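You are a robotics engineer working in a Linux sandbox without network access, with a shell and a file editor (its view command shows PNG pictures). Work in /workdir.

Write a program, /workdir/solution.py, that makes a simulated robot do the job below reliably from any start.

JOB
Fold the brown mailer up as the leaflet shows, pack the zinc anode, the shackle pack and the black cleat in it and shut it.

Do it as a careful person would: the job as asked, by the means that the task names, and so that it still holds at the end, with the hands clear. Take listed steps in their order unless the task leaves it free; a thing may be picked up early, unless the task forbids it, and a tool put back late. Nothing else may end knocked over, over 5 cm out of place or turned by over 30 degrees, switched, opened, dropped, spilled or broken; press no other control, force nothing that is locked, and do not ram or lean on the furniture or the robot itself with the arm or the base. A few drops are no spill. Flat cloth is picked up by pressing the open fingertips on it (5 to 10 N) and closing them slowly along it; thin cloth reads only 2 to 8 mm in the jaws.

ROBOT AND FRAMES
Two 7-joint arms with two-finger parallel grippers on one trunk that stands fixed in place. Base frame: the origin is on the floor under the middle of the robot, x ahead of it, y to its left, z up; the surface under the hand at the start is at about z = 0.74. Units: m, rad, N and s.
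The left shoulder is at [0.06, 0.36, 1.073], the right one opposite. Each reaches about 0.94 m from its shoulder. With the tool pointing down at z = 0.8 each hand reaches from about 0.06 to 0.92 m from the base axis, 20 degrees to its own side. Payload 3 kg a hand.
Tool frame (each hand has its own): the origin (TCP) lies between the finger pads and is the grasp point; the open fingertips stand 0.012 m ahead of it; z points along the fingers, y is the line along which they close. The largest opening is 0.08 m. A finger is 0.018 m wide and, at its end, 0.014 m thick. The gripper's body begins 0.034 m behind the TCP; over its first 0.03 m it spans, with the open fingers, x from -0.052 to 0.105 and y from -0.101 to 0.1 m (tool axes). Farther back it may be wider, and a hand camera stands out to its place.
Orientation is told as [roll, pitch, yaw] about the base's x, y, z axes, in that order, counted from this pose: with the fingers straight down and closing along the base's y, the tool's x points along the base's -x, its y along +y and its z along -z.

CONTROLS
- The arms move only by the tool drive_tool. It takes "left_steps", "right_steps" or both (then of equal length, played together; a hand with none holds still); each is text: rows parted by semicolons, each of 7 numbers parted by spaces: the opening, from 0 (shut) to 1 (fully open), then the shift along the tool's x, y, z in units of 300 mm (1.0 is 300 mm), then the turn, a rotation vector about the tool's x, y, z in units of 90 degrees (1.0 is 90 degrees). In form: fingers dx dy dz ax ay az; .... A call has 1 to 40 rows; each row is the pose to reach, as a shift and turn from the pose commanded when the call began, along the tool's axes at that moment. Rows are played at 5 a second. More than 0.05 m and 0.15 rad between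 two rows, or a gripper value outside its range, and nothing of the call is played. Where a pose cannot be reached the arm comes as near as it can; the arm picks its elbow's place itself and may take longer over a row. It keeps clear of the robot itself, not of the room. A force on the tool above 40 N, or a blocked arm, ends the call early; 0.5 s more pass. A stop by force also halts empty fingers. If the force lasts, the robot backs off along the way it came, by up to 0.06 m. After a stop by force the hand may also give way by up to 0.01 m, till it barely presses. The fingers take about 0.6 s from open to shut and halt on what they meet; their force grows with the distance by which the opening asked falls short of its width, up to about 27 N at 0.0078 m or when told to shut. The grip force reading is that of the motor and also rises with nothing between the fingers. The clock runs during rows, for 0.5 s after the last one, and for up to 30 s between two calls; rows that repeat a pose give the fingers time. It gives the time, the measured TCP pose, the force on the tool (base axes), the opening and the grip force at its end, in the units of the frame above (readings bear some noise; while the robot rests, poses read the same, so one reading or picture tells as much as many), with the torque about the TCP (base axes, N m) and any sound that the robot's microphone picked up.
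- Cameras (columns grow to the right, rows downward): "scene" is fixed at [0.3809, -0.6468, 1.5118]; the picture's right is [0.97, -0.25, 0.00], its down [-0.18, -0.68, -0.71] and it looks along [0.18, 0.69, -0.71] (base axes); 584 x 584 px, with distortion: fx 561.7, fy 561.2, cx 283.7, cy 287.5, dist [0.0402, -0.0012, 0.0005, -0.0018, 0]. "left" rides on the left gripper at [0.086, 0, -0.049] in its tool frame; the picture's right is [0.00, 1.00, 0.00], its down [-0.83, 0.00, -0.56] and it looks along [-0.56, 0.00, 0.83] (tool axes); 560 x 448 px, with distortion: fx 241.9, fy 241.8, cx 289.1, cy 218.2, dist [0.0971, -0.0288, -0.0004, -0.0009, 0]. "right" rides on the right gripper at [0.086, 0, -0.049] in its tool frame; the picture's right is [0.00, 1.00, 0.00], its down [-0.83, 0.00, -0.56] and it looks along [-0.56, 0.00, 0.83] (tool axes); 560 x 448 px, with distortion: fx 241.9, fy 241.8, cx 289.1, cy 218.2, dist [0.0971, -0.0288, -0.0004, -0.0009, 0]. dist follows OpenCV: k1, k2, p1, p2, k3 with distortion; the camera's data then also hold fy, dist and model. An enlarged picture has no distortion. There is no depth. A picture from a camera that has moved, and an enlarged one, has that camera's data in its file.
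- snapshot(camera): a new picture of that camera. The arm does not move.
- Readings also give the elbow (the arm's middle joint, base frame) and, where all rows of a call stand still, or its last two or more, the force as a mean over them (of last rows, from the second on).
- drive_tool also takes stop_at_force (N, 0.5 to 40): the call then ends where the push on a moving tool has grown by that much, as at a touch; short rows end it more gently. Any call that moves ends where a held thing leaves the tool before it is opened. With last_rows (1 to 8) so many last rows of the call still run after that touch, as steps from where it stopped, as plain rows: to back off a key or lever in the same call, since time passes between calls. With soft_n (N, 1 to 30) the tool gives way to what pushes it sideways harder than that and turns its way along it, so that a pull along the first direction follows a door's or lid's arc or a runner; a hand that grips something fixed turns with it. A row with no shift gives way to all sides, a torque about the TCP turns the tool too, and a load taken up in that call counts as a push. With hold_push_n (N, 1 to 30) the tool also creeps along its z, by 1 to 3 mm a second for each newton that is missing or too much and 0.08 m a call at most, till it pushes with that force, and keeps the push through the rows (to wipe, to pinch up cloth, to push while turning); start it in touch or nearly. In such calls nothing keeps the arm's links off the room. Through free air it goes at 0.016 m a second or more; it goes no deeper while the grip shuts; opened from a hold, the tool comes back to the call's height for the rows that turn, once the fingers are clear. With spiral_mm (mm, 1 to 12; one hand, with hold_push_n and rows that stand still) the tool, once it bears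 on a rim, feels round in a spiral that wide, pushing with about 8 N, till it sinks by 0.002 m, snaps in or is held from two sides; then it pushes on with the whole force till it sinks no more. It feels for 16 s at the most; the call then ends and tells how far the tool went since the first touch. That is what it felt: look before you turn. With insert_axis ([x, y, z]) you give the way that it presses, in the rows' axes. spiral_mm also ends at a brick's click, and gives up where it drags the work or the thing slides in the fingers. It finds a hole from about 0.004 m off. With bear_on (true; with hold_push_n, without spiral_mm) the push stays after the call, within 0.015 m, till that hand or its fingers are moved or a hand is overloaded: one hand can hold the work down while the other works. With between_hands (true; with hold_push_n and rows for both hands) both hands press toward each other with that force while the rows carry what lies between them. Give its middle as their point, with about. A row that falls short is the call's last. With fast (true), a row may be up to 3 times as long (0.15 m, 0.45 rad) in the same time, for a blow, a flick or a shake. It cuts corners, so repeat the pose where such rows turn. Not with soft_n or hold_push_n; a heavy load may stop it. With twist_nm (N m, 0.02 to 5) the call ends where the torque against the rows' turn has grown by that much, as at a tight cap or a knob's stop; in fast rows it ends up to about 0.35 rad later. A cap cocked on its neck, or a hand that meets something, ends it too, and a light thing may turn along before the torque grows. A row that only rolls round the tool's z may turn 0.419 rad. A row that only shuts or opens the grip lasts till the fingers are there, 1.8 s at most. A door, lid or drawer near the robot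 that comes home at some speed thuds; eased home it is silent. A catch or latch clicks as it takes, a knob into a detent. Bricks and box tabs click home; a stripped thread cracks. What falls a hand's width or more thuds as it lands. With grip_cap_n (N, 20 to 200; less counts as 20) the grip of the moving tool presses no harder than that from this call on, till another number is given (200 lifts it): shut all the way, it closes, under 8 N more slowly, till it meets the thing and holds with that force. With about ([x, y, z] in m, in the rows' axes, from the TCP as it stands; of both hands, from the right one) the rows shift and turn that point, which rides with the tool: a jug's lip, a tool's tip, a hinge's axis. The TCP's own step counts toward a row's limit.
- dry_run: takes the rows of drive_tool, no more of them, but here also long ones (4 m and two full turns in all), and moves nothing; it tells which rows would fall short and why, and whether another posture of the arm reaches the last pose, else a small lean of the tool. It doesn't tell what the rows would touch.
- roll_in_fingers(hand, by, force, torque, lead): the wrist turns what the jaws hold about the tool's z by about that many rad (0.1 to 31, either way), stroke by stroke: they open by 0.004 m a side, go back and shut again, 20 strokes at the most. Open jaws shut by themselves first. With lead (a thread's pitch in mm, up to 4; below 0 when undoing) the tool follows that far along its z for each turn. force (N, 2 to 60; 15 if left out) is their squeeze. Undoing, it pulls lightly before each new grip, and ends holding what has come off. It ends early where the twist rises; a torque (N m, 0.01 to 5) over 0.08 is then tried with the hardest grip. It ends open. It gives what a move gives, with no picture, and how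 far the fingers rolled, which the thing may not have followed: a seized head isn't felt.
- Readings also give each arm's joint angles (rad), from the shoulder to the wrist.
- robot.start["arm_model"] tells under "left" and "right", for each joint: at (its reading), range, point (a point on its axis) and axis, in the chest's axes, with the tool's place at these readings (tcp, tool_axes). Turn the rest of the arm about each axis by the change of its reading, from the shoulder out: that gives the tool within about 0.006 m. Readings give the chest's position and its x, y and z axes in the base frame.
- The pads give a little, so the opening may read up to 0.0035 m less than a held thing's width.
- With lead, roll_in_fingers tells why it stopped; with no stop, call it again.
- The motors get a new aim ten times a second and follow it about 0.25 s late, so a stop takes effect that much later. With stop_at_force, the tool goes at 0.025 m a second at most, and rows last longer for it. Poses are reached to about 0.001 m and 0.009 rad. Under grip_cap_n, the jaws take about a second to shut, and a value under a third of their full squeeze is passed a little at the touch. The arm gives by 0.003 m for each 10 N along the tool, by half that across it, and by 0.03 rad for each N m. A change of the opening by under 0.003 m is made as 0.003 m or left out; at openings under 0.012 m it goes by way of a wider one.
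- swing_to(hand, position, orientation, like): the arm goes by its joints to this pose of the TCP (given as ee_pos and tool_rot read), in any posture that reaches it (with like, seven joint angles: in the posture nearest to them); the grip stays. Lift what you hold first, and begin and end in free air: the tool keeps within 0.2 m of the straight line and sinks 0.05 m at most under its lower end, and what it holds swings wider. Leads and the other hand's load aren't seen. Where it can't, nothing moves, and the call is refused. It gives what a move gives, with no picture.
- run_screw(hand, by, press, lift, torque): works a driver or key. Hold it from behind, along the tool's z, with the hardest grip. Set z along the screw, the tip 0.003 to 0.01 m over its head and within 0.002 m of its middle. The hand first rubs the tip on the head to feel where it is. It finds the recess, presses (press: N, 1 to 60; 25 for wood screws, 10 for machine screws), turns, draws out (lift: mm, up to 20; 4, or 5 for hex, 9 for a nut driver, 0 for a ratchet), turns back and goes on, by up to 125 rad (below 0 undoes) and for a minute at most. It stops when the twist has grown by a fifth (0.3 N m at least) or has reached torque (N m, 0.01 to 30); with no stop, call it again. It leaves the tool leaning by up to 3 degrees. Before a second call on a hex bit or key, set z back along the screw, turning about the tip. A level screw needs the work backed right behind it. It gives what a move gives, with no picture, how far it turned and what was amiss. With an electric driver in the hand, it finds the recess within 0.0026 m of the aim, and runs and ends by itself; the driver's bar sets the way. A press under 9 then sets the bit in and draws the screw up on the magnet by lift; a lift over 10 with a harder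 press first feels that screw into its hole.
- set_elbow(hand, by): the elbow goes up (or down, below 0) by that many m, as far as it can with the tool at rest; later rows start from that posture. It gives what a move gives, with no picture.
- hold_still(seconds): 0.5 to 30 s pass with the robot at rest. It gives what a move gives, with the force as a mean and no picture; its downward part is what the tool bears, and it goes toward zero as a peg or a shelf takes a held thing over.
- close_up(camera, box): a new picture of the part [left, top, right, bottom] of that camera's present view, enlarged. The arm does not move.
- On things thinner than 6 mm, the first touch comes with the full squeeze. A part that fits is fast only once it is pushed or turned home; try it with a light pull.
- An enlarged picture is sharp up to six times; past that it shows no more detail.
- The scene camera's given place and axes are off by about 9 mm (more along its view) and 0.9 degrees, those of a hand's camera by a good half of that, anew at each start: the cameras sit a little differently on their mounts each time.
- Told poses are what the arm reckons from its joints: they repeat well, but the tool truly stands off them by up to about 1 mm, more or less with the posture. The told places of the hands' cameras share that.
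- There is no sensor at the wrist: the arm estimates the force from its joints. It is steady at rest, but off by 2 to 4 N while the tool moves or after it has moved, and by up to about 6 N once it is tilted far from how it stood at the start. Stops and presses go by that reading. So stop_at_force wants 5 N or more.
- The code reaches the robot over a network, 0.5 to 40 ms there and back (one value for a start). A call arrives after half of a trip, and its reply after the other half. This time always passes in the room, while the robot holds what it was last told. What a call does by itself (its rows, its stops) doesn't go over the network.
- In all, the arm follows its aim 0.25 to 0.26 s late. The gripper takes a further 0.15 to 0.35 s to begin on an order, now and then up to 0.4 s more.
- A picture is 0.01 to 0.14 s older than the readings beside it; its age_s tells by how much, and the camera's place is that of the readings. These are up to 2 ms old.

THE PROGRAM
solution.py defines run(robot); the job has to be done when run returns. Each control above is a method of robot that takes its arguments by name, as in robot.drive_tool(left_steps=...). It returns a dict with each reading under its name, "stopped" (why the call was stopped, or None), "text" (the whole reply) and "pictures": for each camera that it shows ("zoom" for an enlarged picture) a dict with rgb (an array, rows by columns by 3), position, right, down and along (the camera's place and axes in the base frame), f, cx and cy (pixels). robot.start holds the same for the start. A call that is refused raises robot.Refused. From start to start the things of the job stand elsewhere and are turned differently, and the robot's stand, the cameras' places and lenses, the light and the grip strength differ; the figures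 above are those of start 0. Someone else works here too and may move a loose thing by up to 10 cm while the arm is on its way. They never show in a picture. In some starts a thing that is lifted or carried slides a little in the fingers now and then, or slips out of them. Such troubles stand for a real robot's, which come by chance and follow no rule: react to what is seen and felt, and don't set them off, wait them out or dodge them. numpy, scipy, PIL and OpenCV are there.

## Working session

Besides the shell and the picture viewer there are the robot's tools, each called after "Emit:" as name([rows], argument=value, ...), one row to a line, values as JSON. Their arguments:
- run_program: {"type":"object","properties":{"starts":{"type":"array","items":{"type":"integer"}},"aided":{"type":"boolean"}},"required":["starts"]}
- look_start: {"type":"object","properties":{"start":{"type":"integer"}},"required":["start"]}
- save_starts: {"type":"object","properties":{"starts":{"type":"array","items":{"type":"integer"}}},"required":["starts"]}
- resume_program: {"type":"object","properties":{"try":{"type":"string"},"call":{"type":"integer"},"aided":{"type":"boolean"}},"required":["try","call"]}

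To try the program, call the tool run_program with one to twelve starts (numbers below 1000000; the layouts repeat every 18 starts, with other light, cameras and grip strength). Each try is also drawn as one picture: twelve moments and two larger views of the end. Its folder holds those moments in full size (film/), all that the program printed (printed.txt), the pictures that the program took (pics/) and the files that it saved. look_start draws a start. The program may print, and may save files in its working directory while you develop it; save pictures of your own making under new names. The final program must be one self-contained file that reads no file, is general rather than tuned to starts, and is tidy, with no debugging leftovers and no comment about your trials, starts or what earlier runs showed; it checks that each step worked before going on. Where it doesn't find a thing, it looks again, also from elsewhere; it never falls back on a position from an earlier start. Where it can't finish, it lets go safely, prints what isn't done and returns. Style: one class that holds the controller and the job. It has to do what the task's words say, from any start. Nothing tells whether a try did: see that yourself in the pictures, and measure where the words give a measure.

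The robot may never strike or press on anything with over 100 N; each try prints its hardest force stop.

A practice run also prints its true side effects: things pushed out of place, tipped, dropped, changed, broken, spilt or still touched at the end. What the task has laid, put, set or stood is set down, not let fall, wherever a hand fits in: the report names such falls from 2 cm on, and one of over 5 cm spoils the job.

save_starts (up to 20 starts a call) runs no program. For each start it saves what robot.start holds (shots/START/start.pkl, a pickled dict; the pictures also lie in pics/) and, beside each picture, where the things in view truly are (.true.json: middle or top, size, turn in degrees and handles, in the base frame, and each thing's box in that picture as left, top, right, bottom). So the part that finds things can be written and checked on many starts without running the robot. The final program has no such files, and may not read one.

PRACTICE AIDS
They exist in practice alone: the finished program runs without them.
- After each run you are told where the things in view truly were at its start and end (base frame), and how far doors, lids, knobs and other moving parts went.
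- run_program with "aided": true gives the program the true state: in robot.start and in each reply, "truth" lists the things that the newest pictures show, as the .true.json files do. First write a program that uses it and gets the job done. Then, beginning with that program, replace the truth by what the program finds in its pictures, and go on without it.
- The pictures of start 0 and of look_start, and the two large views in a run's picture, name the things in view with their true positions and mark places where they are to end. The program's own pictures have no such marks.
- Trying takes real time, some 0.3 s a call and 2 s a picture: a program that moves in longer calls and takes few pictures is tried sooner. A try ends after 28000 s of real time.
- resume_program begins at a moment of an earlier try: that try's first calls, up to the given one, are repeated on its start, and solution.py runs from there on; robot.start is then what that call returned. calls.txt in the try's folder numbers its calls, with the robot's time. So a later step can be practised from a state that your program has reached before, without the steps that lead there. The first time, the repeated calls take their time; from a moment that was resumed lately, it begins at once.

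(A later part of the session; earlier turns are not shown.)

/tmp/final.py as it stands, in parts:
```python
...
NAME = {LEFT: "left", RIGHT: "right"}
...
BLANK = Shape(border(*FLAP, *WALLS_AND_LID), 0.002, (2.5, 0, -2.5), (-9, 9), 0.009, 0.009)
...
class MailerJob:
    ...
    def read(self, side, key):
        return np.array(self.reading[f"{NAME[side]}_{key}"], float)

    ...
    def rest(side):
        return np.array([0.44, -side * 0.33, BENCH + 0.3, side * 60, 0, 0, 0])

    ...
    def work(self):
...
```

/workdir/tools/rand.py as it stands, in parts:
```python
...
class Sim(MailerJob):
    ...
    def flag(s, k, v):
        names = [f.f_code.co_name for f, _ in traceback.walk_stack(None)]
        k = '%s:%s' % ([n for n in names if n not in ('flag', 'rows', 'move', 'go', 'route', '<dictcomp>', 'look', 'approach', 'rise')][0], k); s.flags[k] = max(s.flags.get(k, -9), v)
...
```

```bash
cd /workdir; cat tools/rand.py; cat tools/final.sh; cat tools/s.sh; cat tools/job_full.py; cat fin/dev.py
```

```text
"""Random layouts on an ideal robot: reach, twist, hands' distance, items and leaflet in the way."""
import sys, traceback; sys.path.insert(0, '/workdir/tools')
import replay
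exec(open('/tmp/final.py').read())
np.set_printoptions(precision=2, suppress=True, linewidth=200)
BODY = np.array([(0, 0, 0), (0, .1, -.04), (0, -.1, -.04), (0, .1, -.1), (0, -.1, -.1), (.11, 0, -.05), (-.05, 0, -.05), (0, 0, -.15), (0, 0, -.21), (0, 0, -.28)])
def rect(n, p): return np.multiply([(-1, -1), (1, -1), (1, 1), (-1, 1)], ITEMS[n][:2]) / 2 @ spin(p[2])[:2, :2].T + p[:2]
def hull(c, y, C=CORNERS): return cv2.convexHull(np.float32(C @ spin(y)[:2, :2].T + c))
def dist(h, P): return min(-cv2.pointPolygonTest(h, tuple(map(float, q)), True) for q in P)
class R(replay.Robot):
    def mark(s, h): pass
class Sim(MailerJob):
    def __init__(s, seed):
        MailerJob.__init__(s, R('none')); g = np.random.default_rng(seed); s.flags = {}; s.holding = None
        s.edge = g.choice([.278, .328, .378, .428], p=[.1, .35, .35, .2]); mid = g.choice([-.09, -.04, .01, .06, .11], p=[.05, .25, .35, .25, .1]); s.mat = [mid - .368, mid + .368]; s.lane = np.clip(mid, -.02, .05)
        s.leaflet = np.array([s.edge + g.uniform(.445, .51), mid + g.uniform(-.11, .11), g.uniform(-10, 12)])
        while True:
            s.yaw = g.uniform(-180, 180); s.centre = np.array([s.edge + g.uniform(.09, .29), mid + g.uniform(-.08, .08)]) - spin(s.yaw)[:2, 1] * .08
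            P = CORNERS @ spin(s.yaw)[:2, :2].T + s.centre
            if s.over(P) < -0.01 and s.centre[0] > s.edge + .09 and P[:, 0].min() > .19: break
        for n, ys in zip(ITEMS, ((.17, .38), (-.44, -.19), (.13, .37))):
            while True:
                p = np.array([s.edge + g.uniform(.07, .44), mid + g.uniform(*ys), g.uniform(0, 180)])
                if dist(hull(s.centre, s.yaw), rect(n, p)) > .01 and s.over(rect(n, p)) < -.02 and all(np.linalg.norm(p[:2] - q[:2]) > .09 for q in s.places.values()) and not (p[1] < mid - .37 and p[0] > s.edge + .27): break
            s.places[n] = p
        s.text = 'seed %d edge %.2f mid %.2f blank %s %.0f leaf %s %s' % (seed, s.edge, mid, s.centre - (s.edge, mid), s.yaw, s.leaflet - (s.edge, mid, 0), [p - (s.edge, mid, 0) for p in s.places.values()])
    def over(s, P):
        x, y = (P - s.leaflet[:2]).T; return np.max(x + np.tan(np.radians(s.leaflet[2])) * y, where=np.abs(y) < .23, initial=-1)
    def flag(s, k, v):
        names = [f.f_code.co_name for f, _ in traceback.walk_stack(None)]
        k = '%s:%s' % ([n for n in names if n not in ('flag', 'rows', 'move', 'go', 'route', '<dictcomp>', 'look', 'approach', 'rise')][0], k); s.flags[k] = max(s.flags.get(k, -9), v)
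    def survey(s): s.move({side: [s.rest(side)] for side in NAME})
    def look(s, side, p): s.go(side, p, p); return {}
    def search(s, views, shape, middle, reach, yaws):
        for n in ITEMS:
            if shape is SHAPES[n]: return 1, s.places[n]
        return 1, np.r_[s.centre, s.yaw]
    def fit(s, views, shape, place, *a, **k): return 1, place
    def card_share(s, view, us, vs, w): return 1 if w == 0.115 else 0
    def gained(s): s.locate(); s.g = not getattr(s, 'g', True); return s.g
    def pick(s, name): s.holding = name; return MailerJob.pick(s, name)
    def park(s, name):
        n = name
        MailerJob.park(s, n); s.holding = None
        if s.clearance(n, s.places[n]) < -0.001: s.flag('spot', -s.clearance(n, s.places[n]))
    def pack(s, name): MailerJob.pack(s, name); s.holding = None; s.places[name] = np.array([9., 9, 0])
    def ears(s, side): s.settle()
    def left_side(s): pass
    def right_side(s): s.shape = RIM
    def wing(s, side): s.settle()
    def lid(s): pass
    def release(s): raise RuntimeError(traceback.format_exc().splitlines()[-1])
    def route(s, goal, turn, corners=CORNERS):
        r = MailerJob.route(s, goal, turn, corners)
        if sys._getframe(1).f_code.co_name != 'clearance':
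            for n, p in s.places.items():
                m = min(dist(hull(c, y, corners), rect(n, p)) for c, y in r)
                if m < 0.003: s.flag('route-' + n, -m)
            m = max(s.over(corners @ spin(y)[:2, :2].T + c) for c, y in r)
            if m > -0.003: s.flag('route-leaflet', m)
        return r
    def rows(s, side, poses):
        o = BODY @ attitude(s.pose[-side]).T + s.pose[-side][:3]; both = len(sys._getframe(2 if sys.version_info < (3, 12) else 1).f_locals['paths']) > 1
        for p in poses:
            d = stretch(side, p); P = BODY @ attitude(p).T + p[:3]
            if d > .714: s.flag('far', d)
            if d < .235: s.flag('near', -d)
            x, y, _ = from_shoulder(side, p); t = side * (p[3] - np.degrees(np.arctan2(y, x)))
            if not -116 < t < 206: s.flag('twist', abs(t))
            m = np.linalg.norm(P[:, None] - o, axis=2).min()
            if m < .055 and not both: s.flag('hands', -m)
            m = s.over(P[:, :2] - np.outer(0.35 * (P[:, 2] - BENCH), (1, 0)))
            if m > -.003 and p[2] < 1.05: s.flag('leaflet', m)
        return MailerJob.rows(s, side, poses)
if __name__ == '__main__':
    import io, contextlib, collections; C = collections.Counter()
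    for seed in range(int(sys.argv[1]), int(sys.argv[2])):
        s = Sim(seed)
        try:
            with contextlib.redirect_stdout(io.StringIO()): s.work()
        except Exception as e: s.flags['ERR ' + repr(e)[-60:]] = 0
        C.update(s.flags.keys())
        if s.flags: print(s.text if len(sys.argv) > 3 else seed, ', '.join('%s %.3f' % kv for kv in s.flags.items()))
    print(C)
cd /workdir; cat fin/[a-e].py | grep -vE '^\s*self\.note\(|# dev$' | python3 -c "
import sys
s=sys.stdin.read()
s=s.replace('''            except Failure as failure:
                self.release()''','''            except Failure:
                self.release()''')
sys.stdout.write(s+'\n\ndef run(robot):\n    MailerJob(robot).work()\n')" > ${1:-solution.py}; python3 -c "import ast;ast.parse(open('${1:-solution.py}').read())"; grep -c note ${1:-solution.py}; wc ${1:-solution.py}
# s.sh RUN : one summary per start
for d in /workdir/runs/$1_start*; do echo "== ${d##*/} seats $(grep -c 'closed g' $d/log.txt) $(grep -E '^#[0-9]+ press 0' $d/log.txt | awk '{printf "%s ", $3*1000}') gained $(grep gained $d/log.txt | awk '$3>0{printf "%s ", $3}')"; grep -E 'RETRY|FAILED|MOVED|not loc|not found|Traceback|Error|!!' $d/log.txt | grep -vE 'click|row [0-9]+ \((left|right) hand\): the held thing left the tool; the commanded pose is now the measured one  $' | sed -E 's/\| .*//; s/; the commanded pose is now the measured one//; s/ (LBe|LFe|RBe|RFe|Low|Row|Bw|Fw|Liw|Riw|Lwt|Rwt)=-?[0-9]+//g' | cut -c1-150; done
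def job(d):
    d.work(); d.snap("scene")


SHORT = {'right':'R','left':'L','front':'F','back':'B','wall':'w','ear':'e','outer':'o','inner':'i','top':'t','lid':'lid','wing':'wg','tuck':'tuck','flap':''}
np.set_printoptions(precision=3, suppress=True, linewidth=200)
class Dev(MailerJob):
    def __init__(s, robot):
        s.first = 0; s.last = 99; s.lines = []; s.states = []; s.n = 0; s.th = {}; s.now = {}
        MailerJob.__init__(s, robot)
        s.keep(robot.start)
    def keep(s, r):
        s.now = {t["name"]: t for t in r.get("truth", []) or []}
        s.th.update(s.now)
    def call(s, control, **kw):
        s.n += 1
        r = MailerJob.call(s, control, **kw); s.keep(r)
        snd = [l for l in r['text'].split('\n') if 'sound' in l.lower() or 'click' in l or 'thud' in l or 'heard' in l]
        if r.get('stopped') or 'out of reach' in r['text'] or snd:
            s.log('#%d !!' % s.n, (r.get('stopped') or '')[:110], [l[:250] for l in r['text'].split('\n') if 'out of reach' in l] or '', snd or '')
        return r
    def move(s, paths, step=0.045, **o):
        r = MailerJob.move(s, paths, step, **o)
        for h in paths:
            e = s.read(h, 'ee_pos') - s.pose[h][:3]
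            if np.linalg.norm(e) > 0.0025: s.log('#%d off %s' % (s.n, NAME[h]), (e * 1e3).round(1), s.read(h, 'force'))
        return r
    def state(s):
        L = lambda a: np.round(np.array(a, float), 5).tolist()
        return dict(t=s.reading['time_s'], edge=L(s.edge), lane=L(s.lane), mat=L(s.mat), leaflet=L(s.leaflet), centre=L(s.centre), yaw=L(s.yaw), standing=s.standing, cleared=list(s.cleared),
                    shape=[k for k, v in globals().items() if v is s.shape][0], mount={k: L(v) for k, v in s.mount.items()}, places={k: L(v) for k, v in s.places.items()})
    def load(s, states):
        for st in states:
            if all(abs(s.reading['time_s'] - t) < 3 for t in [st['t']]): break
        for k, v in st.items():
            setattr(s, k, {a: np.array(b) for a, b in v.items()} if isinstance(v, dict) else globals()[v] if k == 'shape' else set(v) if k == 'cleared' else np.array(v) if isinstance(v, list) else v)
        for h in NAME:
            s.pose[h][3] = h * ((h * s.pose[h][3] + 110) % 360 - 110)
    def snap(s, *cams):
        for c in cams: s.call('snapshot', camera=c)
    def log(s, *a): s.lines.append(' '.join(str(x) for x in a))
    def note(s, tag, joints=False):
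        a = ' '.join(''.join(SHORT[w] for w in n.split()[2:]) + '=%.0f' % t['now'] for n, t in sorted(s.now.items()) if 'now' in t and 'mailer' in n and abs(t['now']) > 1.4)
        b = s.now.get('brown mailer')
        if b is None or s.centre is None: b = ''
        else: b = 'd(%.1f %.1f %.0f) %.1f t%s' % (*((np.array(b['centre']) - np.r_[s.centre, 0.741]) * 1e3 @ spin(s.yaw)), wrap(b['yaw'] - s.yaw), b['tilt'])
        for n in ITEMS:
            if n in tag and n in s.now: a = 'true %s %s' % (s.now[n]['centre'], s.now[n]['yaw'] % 180)
        if tag.startswith(('located', 'survey', 'carried')): b += ' at %s %.1f' % (s.centre, s.yaw)
        if tag.startswith(('STEP', 'FAILED')) and s.edge: s.states.append('#%d %s\n%s' % (s.n, tag, s.state()))
        f = ' '.join('%s(%.0f %.0f %.0f)' % (NAME[h][0], *s.read(h, 'force')) for h in NAME)
        s.log('#%d %s t%.0f %s | %s | %s' % (s.n, tag, s.reading['time_s'], a, b, f), *([s.read(h, 'joint angles').round(1) for h in NAME] if joints else []))
def run(robot):
    d = Dev(robot)
    try: job(d)
    except Failure as e:
        d.log('FAILED', e); d.snap('scene', 'left', 'right'); d.note('end', True)
    except Exception:
        import traceback; d.log(traceback.format_exc())
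    finally:
        open('states.txt', 'w').write('\n'.join(d.states) + '\n')
        open('log.txt', 'w').write('\n'.join(d.lines) + '\n')
```

```bash
cd /workdir; bash tools/final.sh /tmp/final.py; cat > /tmp/dg.py <<'E'
import sys; sys.path.insert(0,'/workdir/tools')
sys.argv=['x','0','0']
src=open('/workdir/tools/rand.py').read().split("if __name__")[0]
src=src.replace("if m < .055 and not both: s.flag('hands', -m)","if m < .055 and not both: s.flag('hands', -m); print(side, p, s.pose[-side], 'goal', poses[-1], s.shape is BLANK)")
exec(src)
for seed in (8,14,16,35):
    s=Sim(seed); print(s.text)
    try: s.work()
    except Exception as e: print(e)
E
python3 /tmp/dg.py 2>&1 | cut -c1-220 | awk 'NR<40'
```

```text
0
 1179  7298 60745 /tmp/final.py
seed 8 edge 0.33 mid 0.11 blank [ 0.13 -0.08] -39 leaf [0.47 0.06 9.14] [array([ 0.11,  0.27, 43.44]), array([ 0.17, -0.39, 34.9 ]), array([ 0.37,  0.23, 46.07])]
-1 [   0.46    0.03    1.04 -129.21   20.      0.      1.  ] [ 0.49 -0.17  1.06  0.    0.    0.    1.  ] goal [   0.46    0.03    1.04 -129.21   20.      0.      1.  ] True
-1 [   0.46    0.03    1.04 -129.21   20.      0.      1.  ] [ 0.49 -0.17  1.06  0.    0.    0.    1.  ] goal [   0.46    0.03    1.04 -129.21   20.      0.      1.  ] True
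The mailer is folded, packed and shut.
seed 14 edge 0.43 mid 0.01 blank [ 0.19 -0.04] -12 leaf [0.49 0.08 4.11] [array([  0.09,   0.31, 132.49]), array([ 0.22, -0.31, 41.17]), array([ 0.31,  0.36, 53.77])]
-1 [   0.62   -0.02    1.04 -101.82   20.      0.      1.  ] [ 0.49 -0.17  1.06  0.    0.    0.    1.  ] goal [   0.62   -0.02    1.04 -101.82   20.      0.      1.  ] True
-1 [   0.62   -0.02    1.04 -101.82   20.      0.      1.  ] [ 0.49 -0.17  1.06  0.    0.    0.    1.  ] goal [   0.62   -0.02    1.04 -101.82   20.      0.      1.  ] True
The mailer is folded, packed and shut.
seed 16 edge 0.38 mid 0.01 blank [0.2 0. ] 70 leaf [ 0.45 -0.03  3.67] [array([  0.42,   0.38, 119.39]), array([ 0.13, -0.34, 50.04]), array([  0.35,   0.23, 122.28])]
-1 [  0.55   0.06   1.04 -24.63  17.5    0.     0.88] [ 0.49 -0.17  1.06  0.    0.    0.    1.  ] goal [  0.44   0.33   1.04 -60.     0.     0.     0.  ] True
The mailer is folded, packed and shut.
seed 35 edge 0.33 mid 0.01 blank [0.18 0.15] -180 leaf [ 0.51  0.1  -7.87] [array([  0.37,   0.36, 146.33]), array([ 0.13, -0.2 , 64.42]), array([ 0.19,  0.34, 46.82])]
-1 [  0.51   0.02   1.04 -89.68  20.     0.     1.  ] [ 0.49 -0.17  1.06  0.    0.    0.    1.  ] goal [  0.51   0.02   1.04 -89.68  20.     0.     1.  ] True
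-1 [  0.51   0.02   1.04 -89.68  20.     0.     1.  ] [ 0.49 -0.17  1.06  0.    0.    0.    1.  ] goal [  0.51   0.02   1.04 -89.68  20.     0.     1.  ] True
The mailer is folded, packed and shut.
```

```bash
cd /workdir; python3 - <<'E'
s=open('tools/rand.py').read()
s=s.replace("        s.text = 'seed","        s.pose = {side: s.rest(side) for side in NAME}\n        s.text = 'seed")
open('tools/rand.py','w').write(s)
E
(timeout 550 python3 tools/rand.py 0 60 > /tmp/r1.txt & timeout 550 python3 tools/rand.py 60 120 > /tmp/r2.txt; wait); cat /tmp/r1.txt /tmp/r2.txt | cut -c1-250
```

```text
2 retire:near -0.232
3 retire:near -0.215, raise_front_wall:near -0.224
9 pick:far 0.726, grip:far 0.717
13 ERR RuntimeError('Failure: the blank is out of reach') 0.000
22 retire:near -0.232
25 retire:near -0.232
29 pick:near -0.229, retire:near -0.222
34 pick:near -0.194, find:near -0.202, grip:near -0.235, put_in:near -0.224
43 pick:leaflet -0.000
44 retire:near -0.232
Counter({'retire:near': 6, 'pick:near': 2, 'raise_front_wall:near': 1, 'pick:far': 1, 'grip:far': 1, "ERR RuntimeError('Failure: the blank is out of reach')": 1, 'find:near': 1, 'grip:near': 1, 'put_in:near': 1, 'pick:leaflet': 1})
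60 retire:near -0.232
62 ERR RuntimeError('Failure: the blank is out of reach') 0.000
65 retire:near -0.235
67 retire:near -0.232
72 pick:far 0.714
75 retire:near -0.232
81 retire:near -0.232
83 retire:near -0.232
85 pick:leaflet 0.005, grip:leaflet 0.005, retire:near -0.222, pick:near -0.213, put_in:near -0.225
90 persist:spot 0.008
98 pick:far 0.728
103 retire:near -0.232
108 pick:far 0.734, pick:leaflet 0.003, grip:far 0.733, grip:leaflet 0.003, park:far 0.715
111 persist:spot 0.030, retire:near -0.232
113 raise_front_wall:near -0.224, retire:near -0.216, pick:near -0.226
Counter({'retire:near': 10, 'pick:far': 3, 'pick:leaflet': 2, 'grip:leaflet': 2, 'pick:near': 2, 'persist:spot': 2, "ERR RuntimeError('Failure: the blank is out of reach')": 1, 'put_in:near': 1, 'grip:far': 1, 'park:far': 1, 'raise_front_wall:near': 
```

```bash
cd /workdir; ls view | head -80; ls runs | tail -20; ls runs/056_start53 runs/056_start53/pics | head -30
```

```text
a.png
blank.png
leaf.png
leaf0.png
mont0.png
mont1.png
t.png
053_start36
053_start39
053_start41
053_start50
054_start37
054_start38
054_start39
054_start50
055_start40
055_start42
055_start43
055_start45
055_start46
055_start47
055_start48
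055_start49
056_start45
056_start51
056_start52
056_start53
runs/056_start53:
calls.txt
film
film.png
log.txt
pics
printed.txt
solution.py
states.txt

runs/056_start53/pics:
000_left.json
000_left.png
000_right.json
000_right.png
000_scene.json
000_scene.png
005_right.json
005_right.png
007_right.json
007_right.png
010_right.json
010_right.png
015_left.json
015_left.png
017_left.json
017_left.png
020_left.json
020_left.png
024_right.json
```

View /workdir/view/leaf.png

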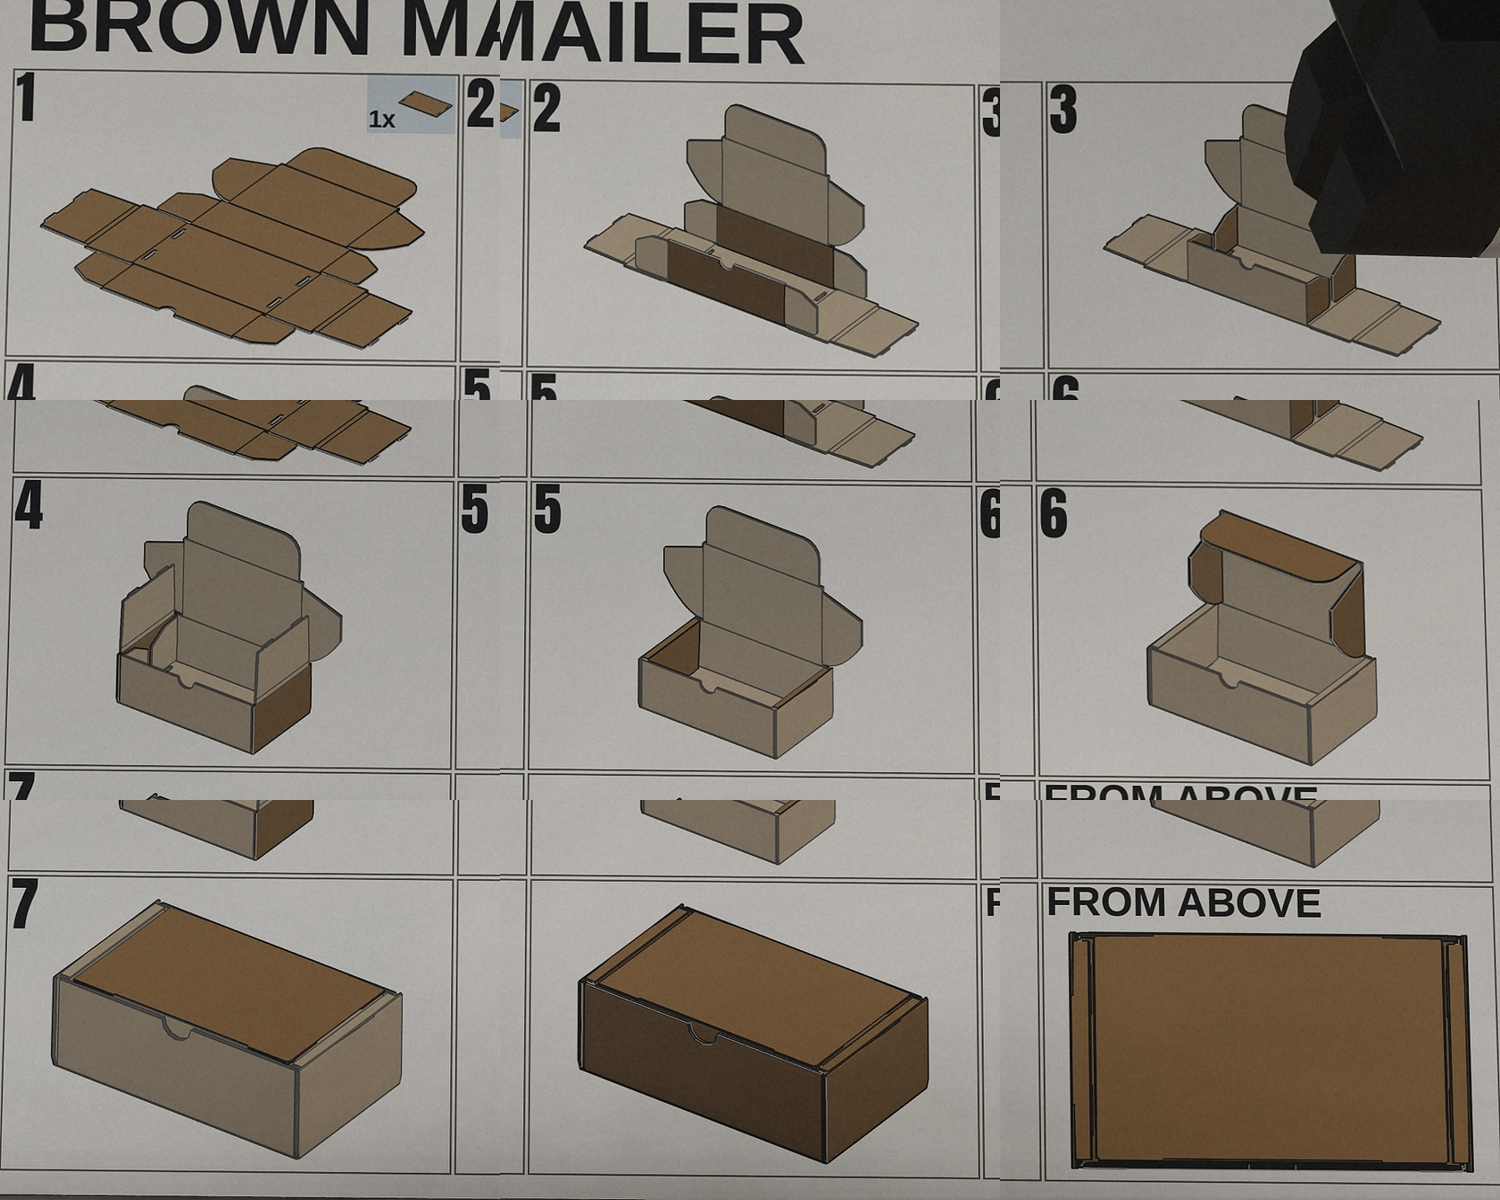

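View /workdir/runs/056_start53/film.png

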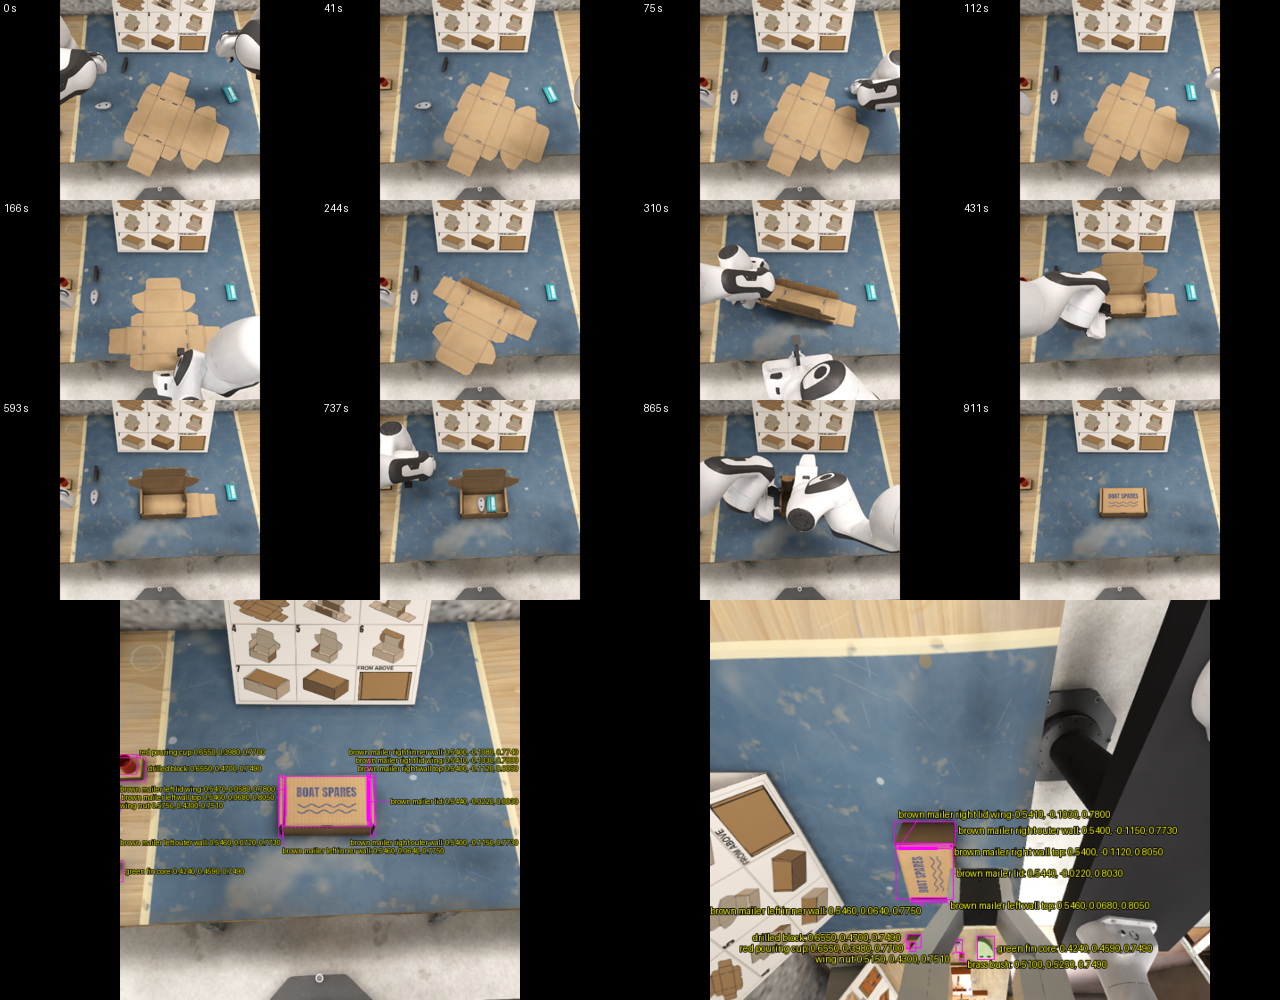

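```bash
cd /workdir; bash tools/final.sh; cp solution.py /tmp/final_v1.py; grep -nE 'open\(|truth|dev|note' solution.py; python3 - <<'E'
import ast,re
src=open('/workdir/solution.py').read()
t=ast.parse(src)
names=[n.name for n in ast.walk(t) if isinstance(n,(ast.FunctionDef,ast.ClassDef))]+[x.id for n in t.body if isinstance(n,ast.Assign) for g in n.targets for x in ast.walk(g) if isinstance(x,ast.Name)]
print([n for n in names if len(re.findall(r'\b%s\b'%n,src))<2])
print(max(map(len,src.splitlines())))
E
```

```text
0
 1179  7298 60745 solution.py
['run', '__init__']
131
```

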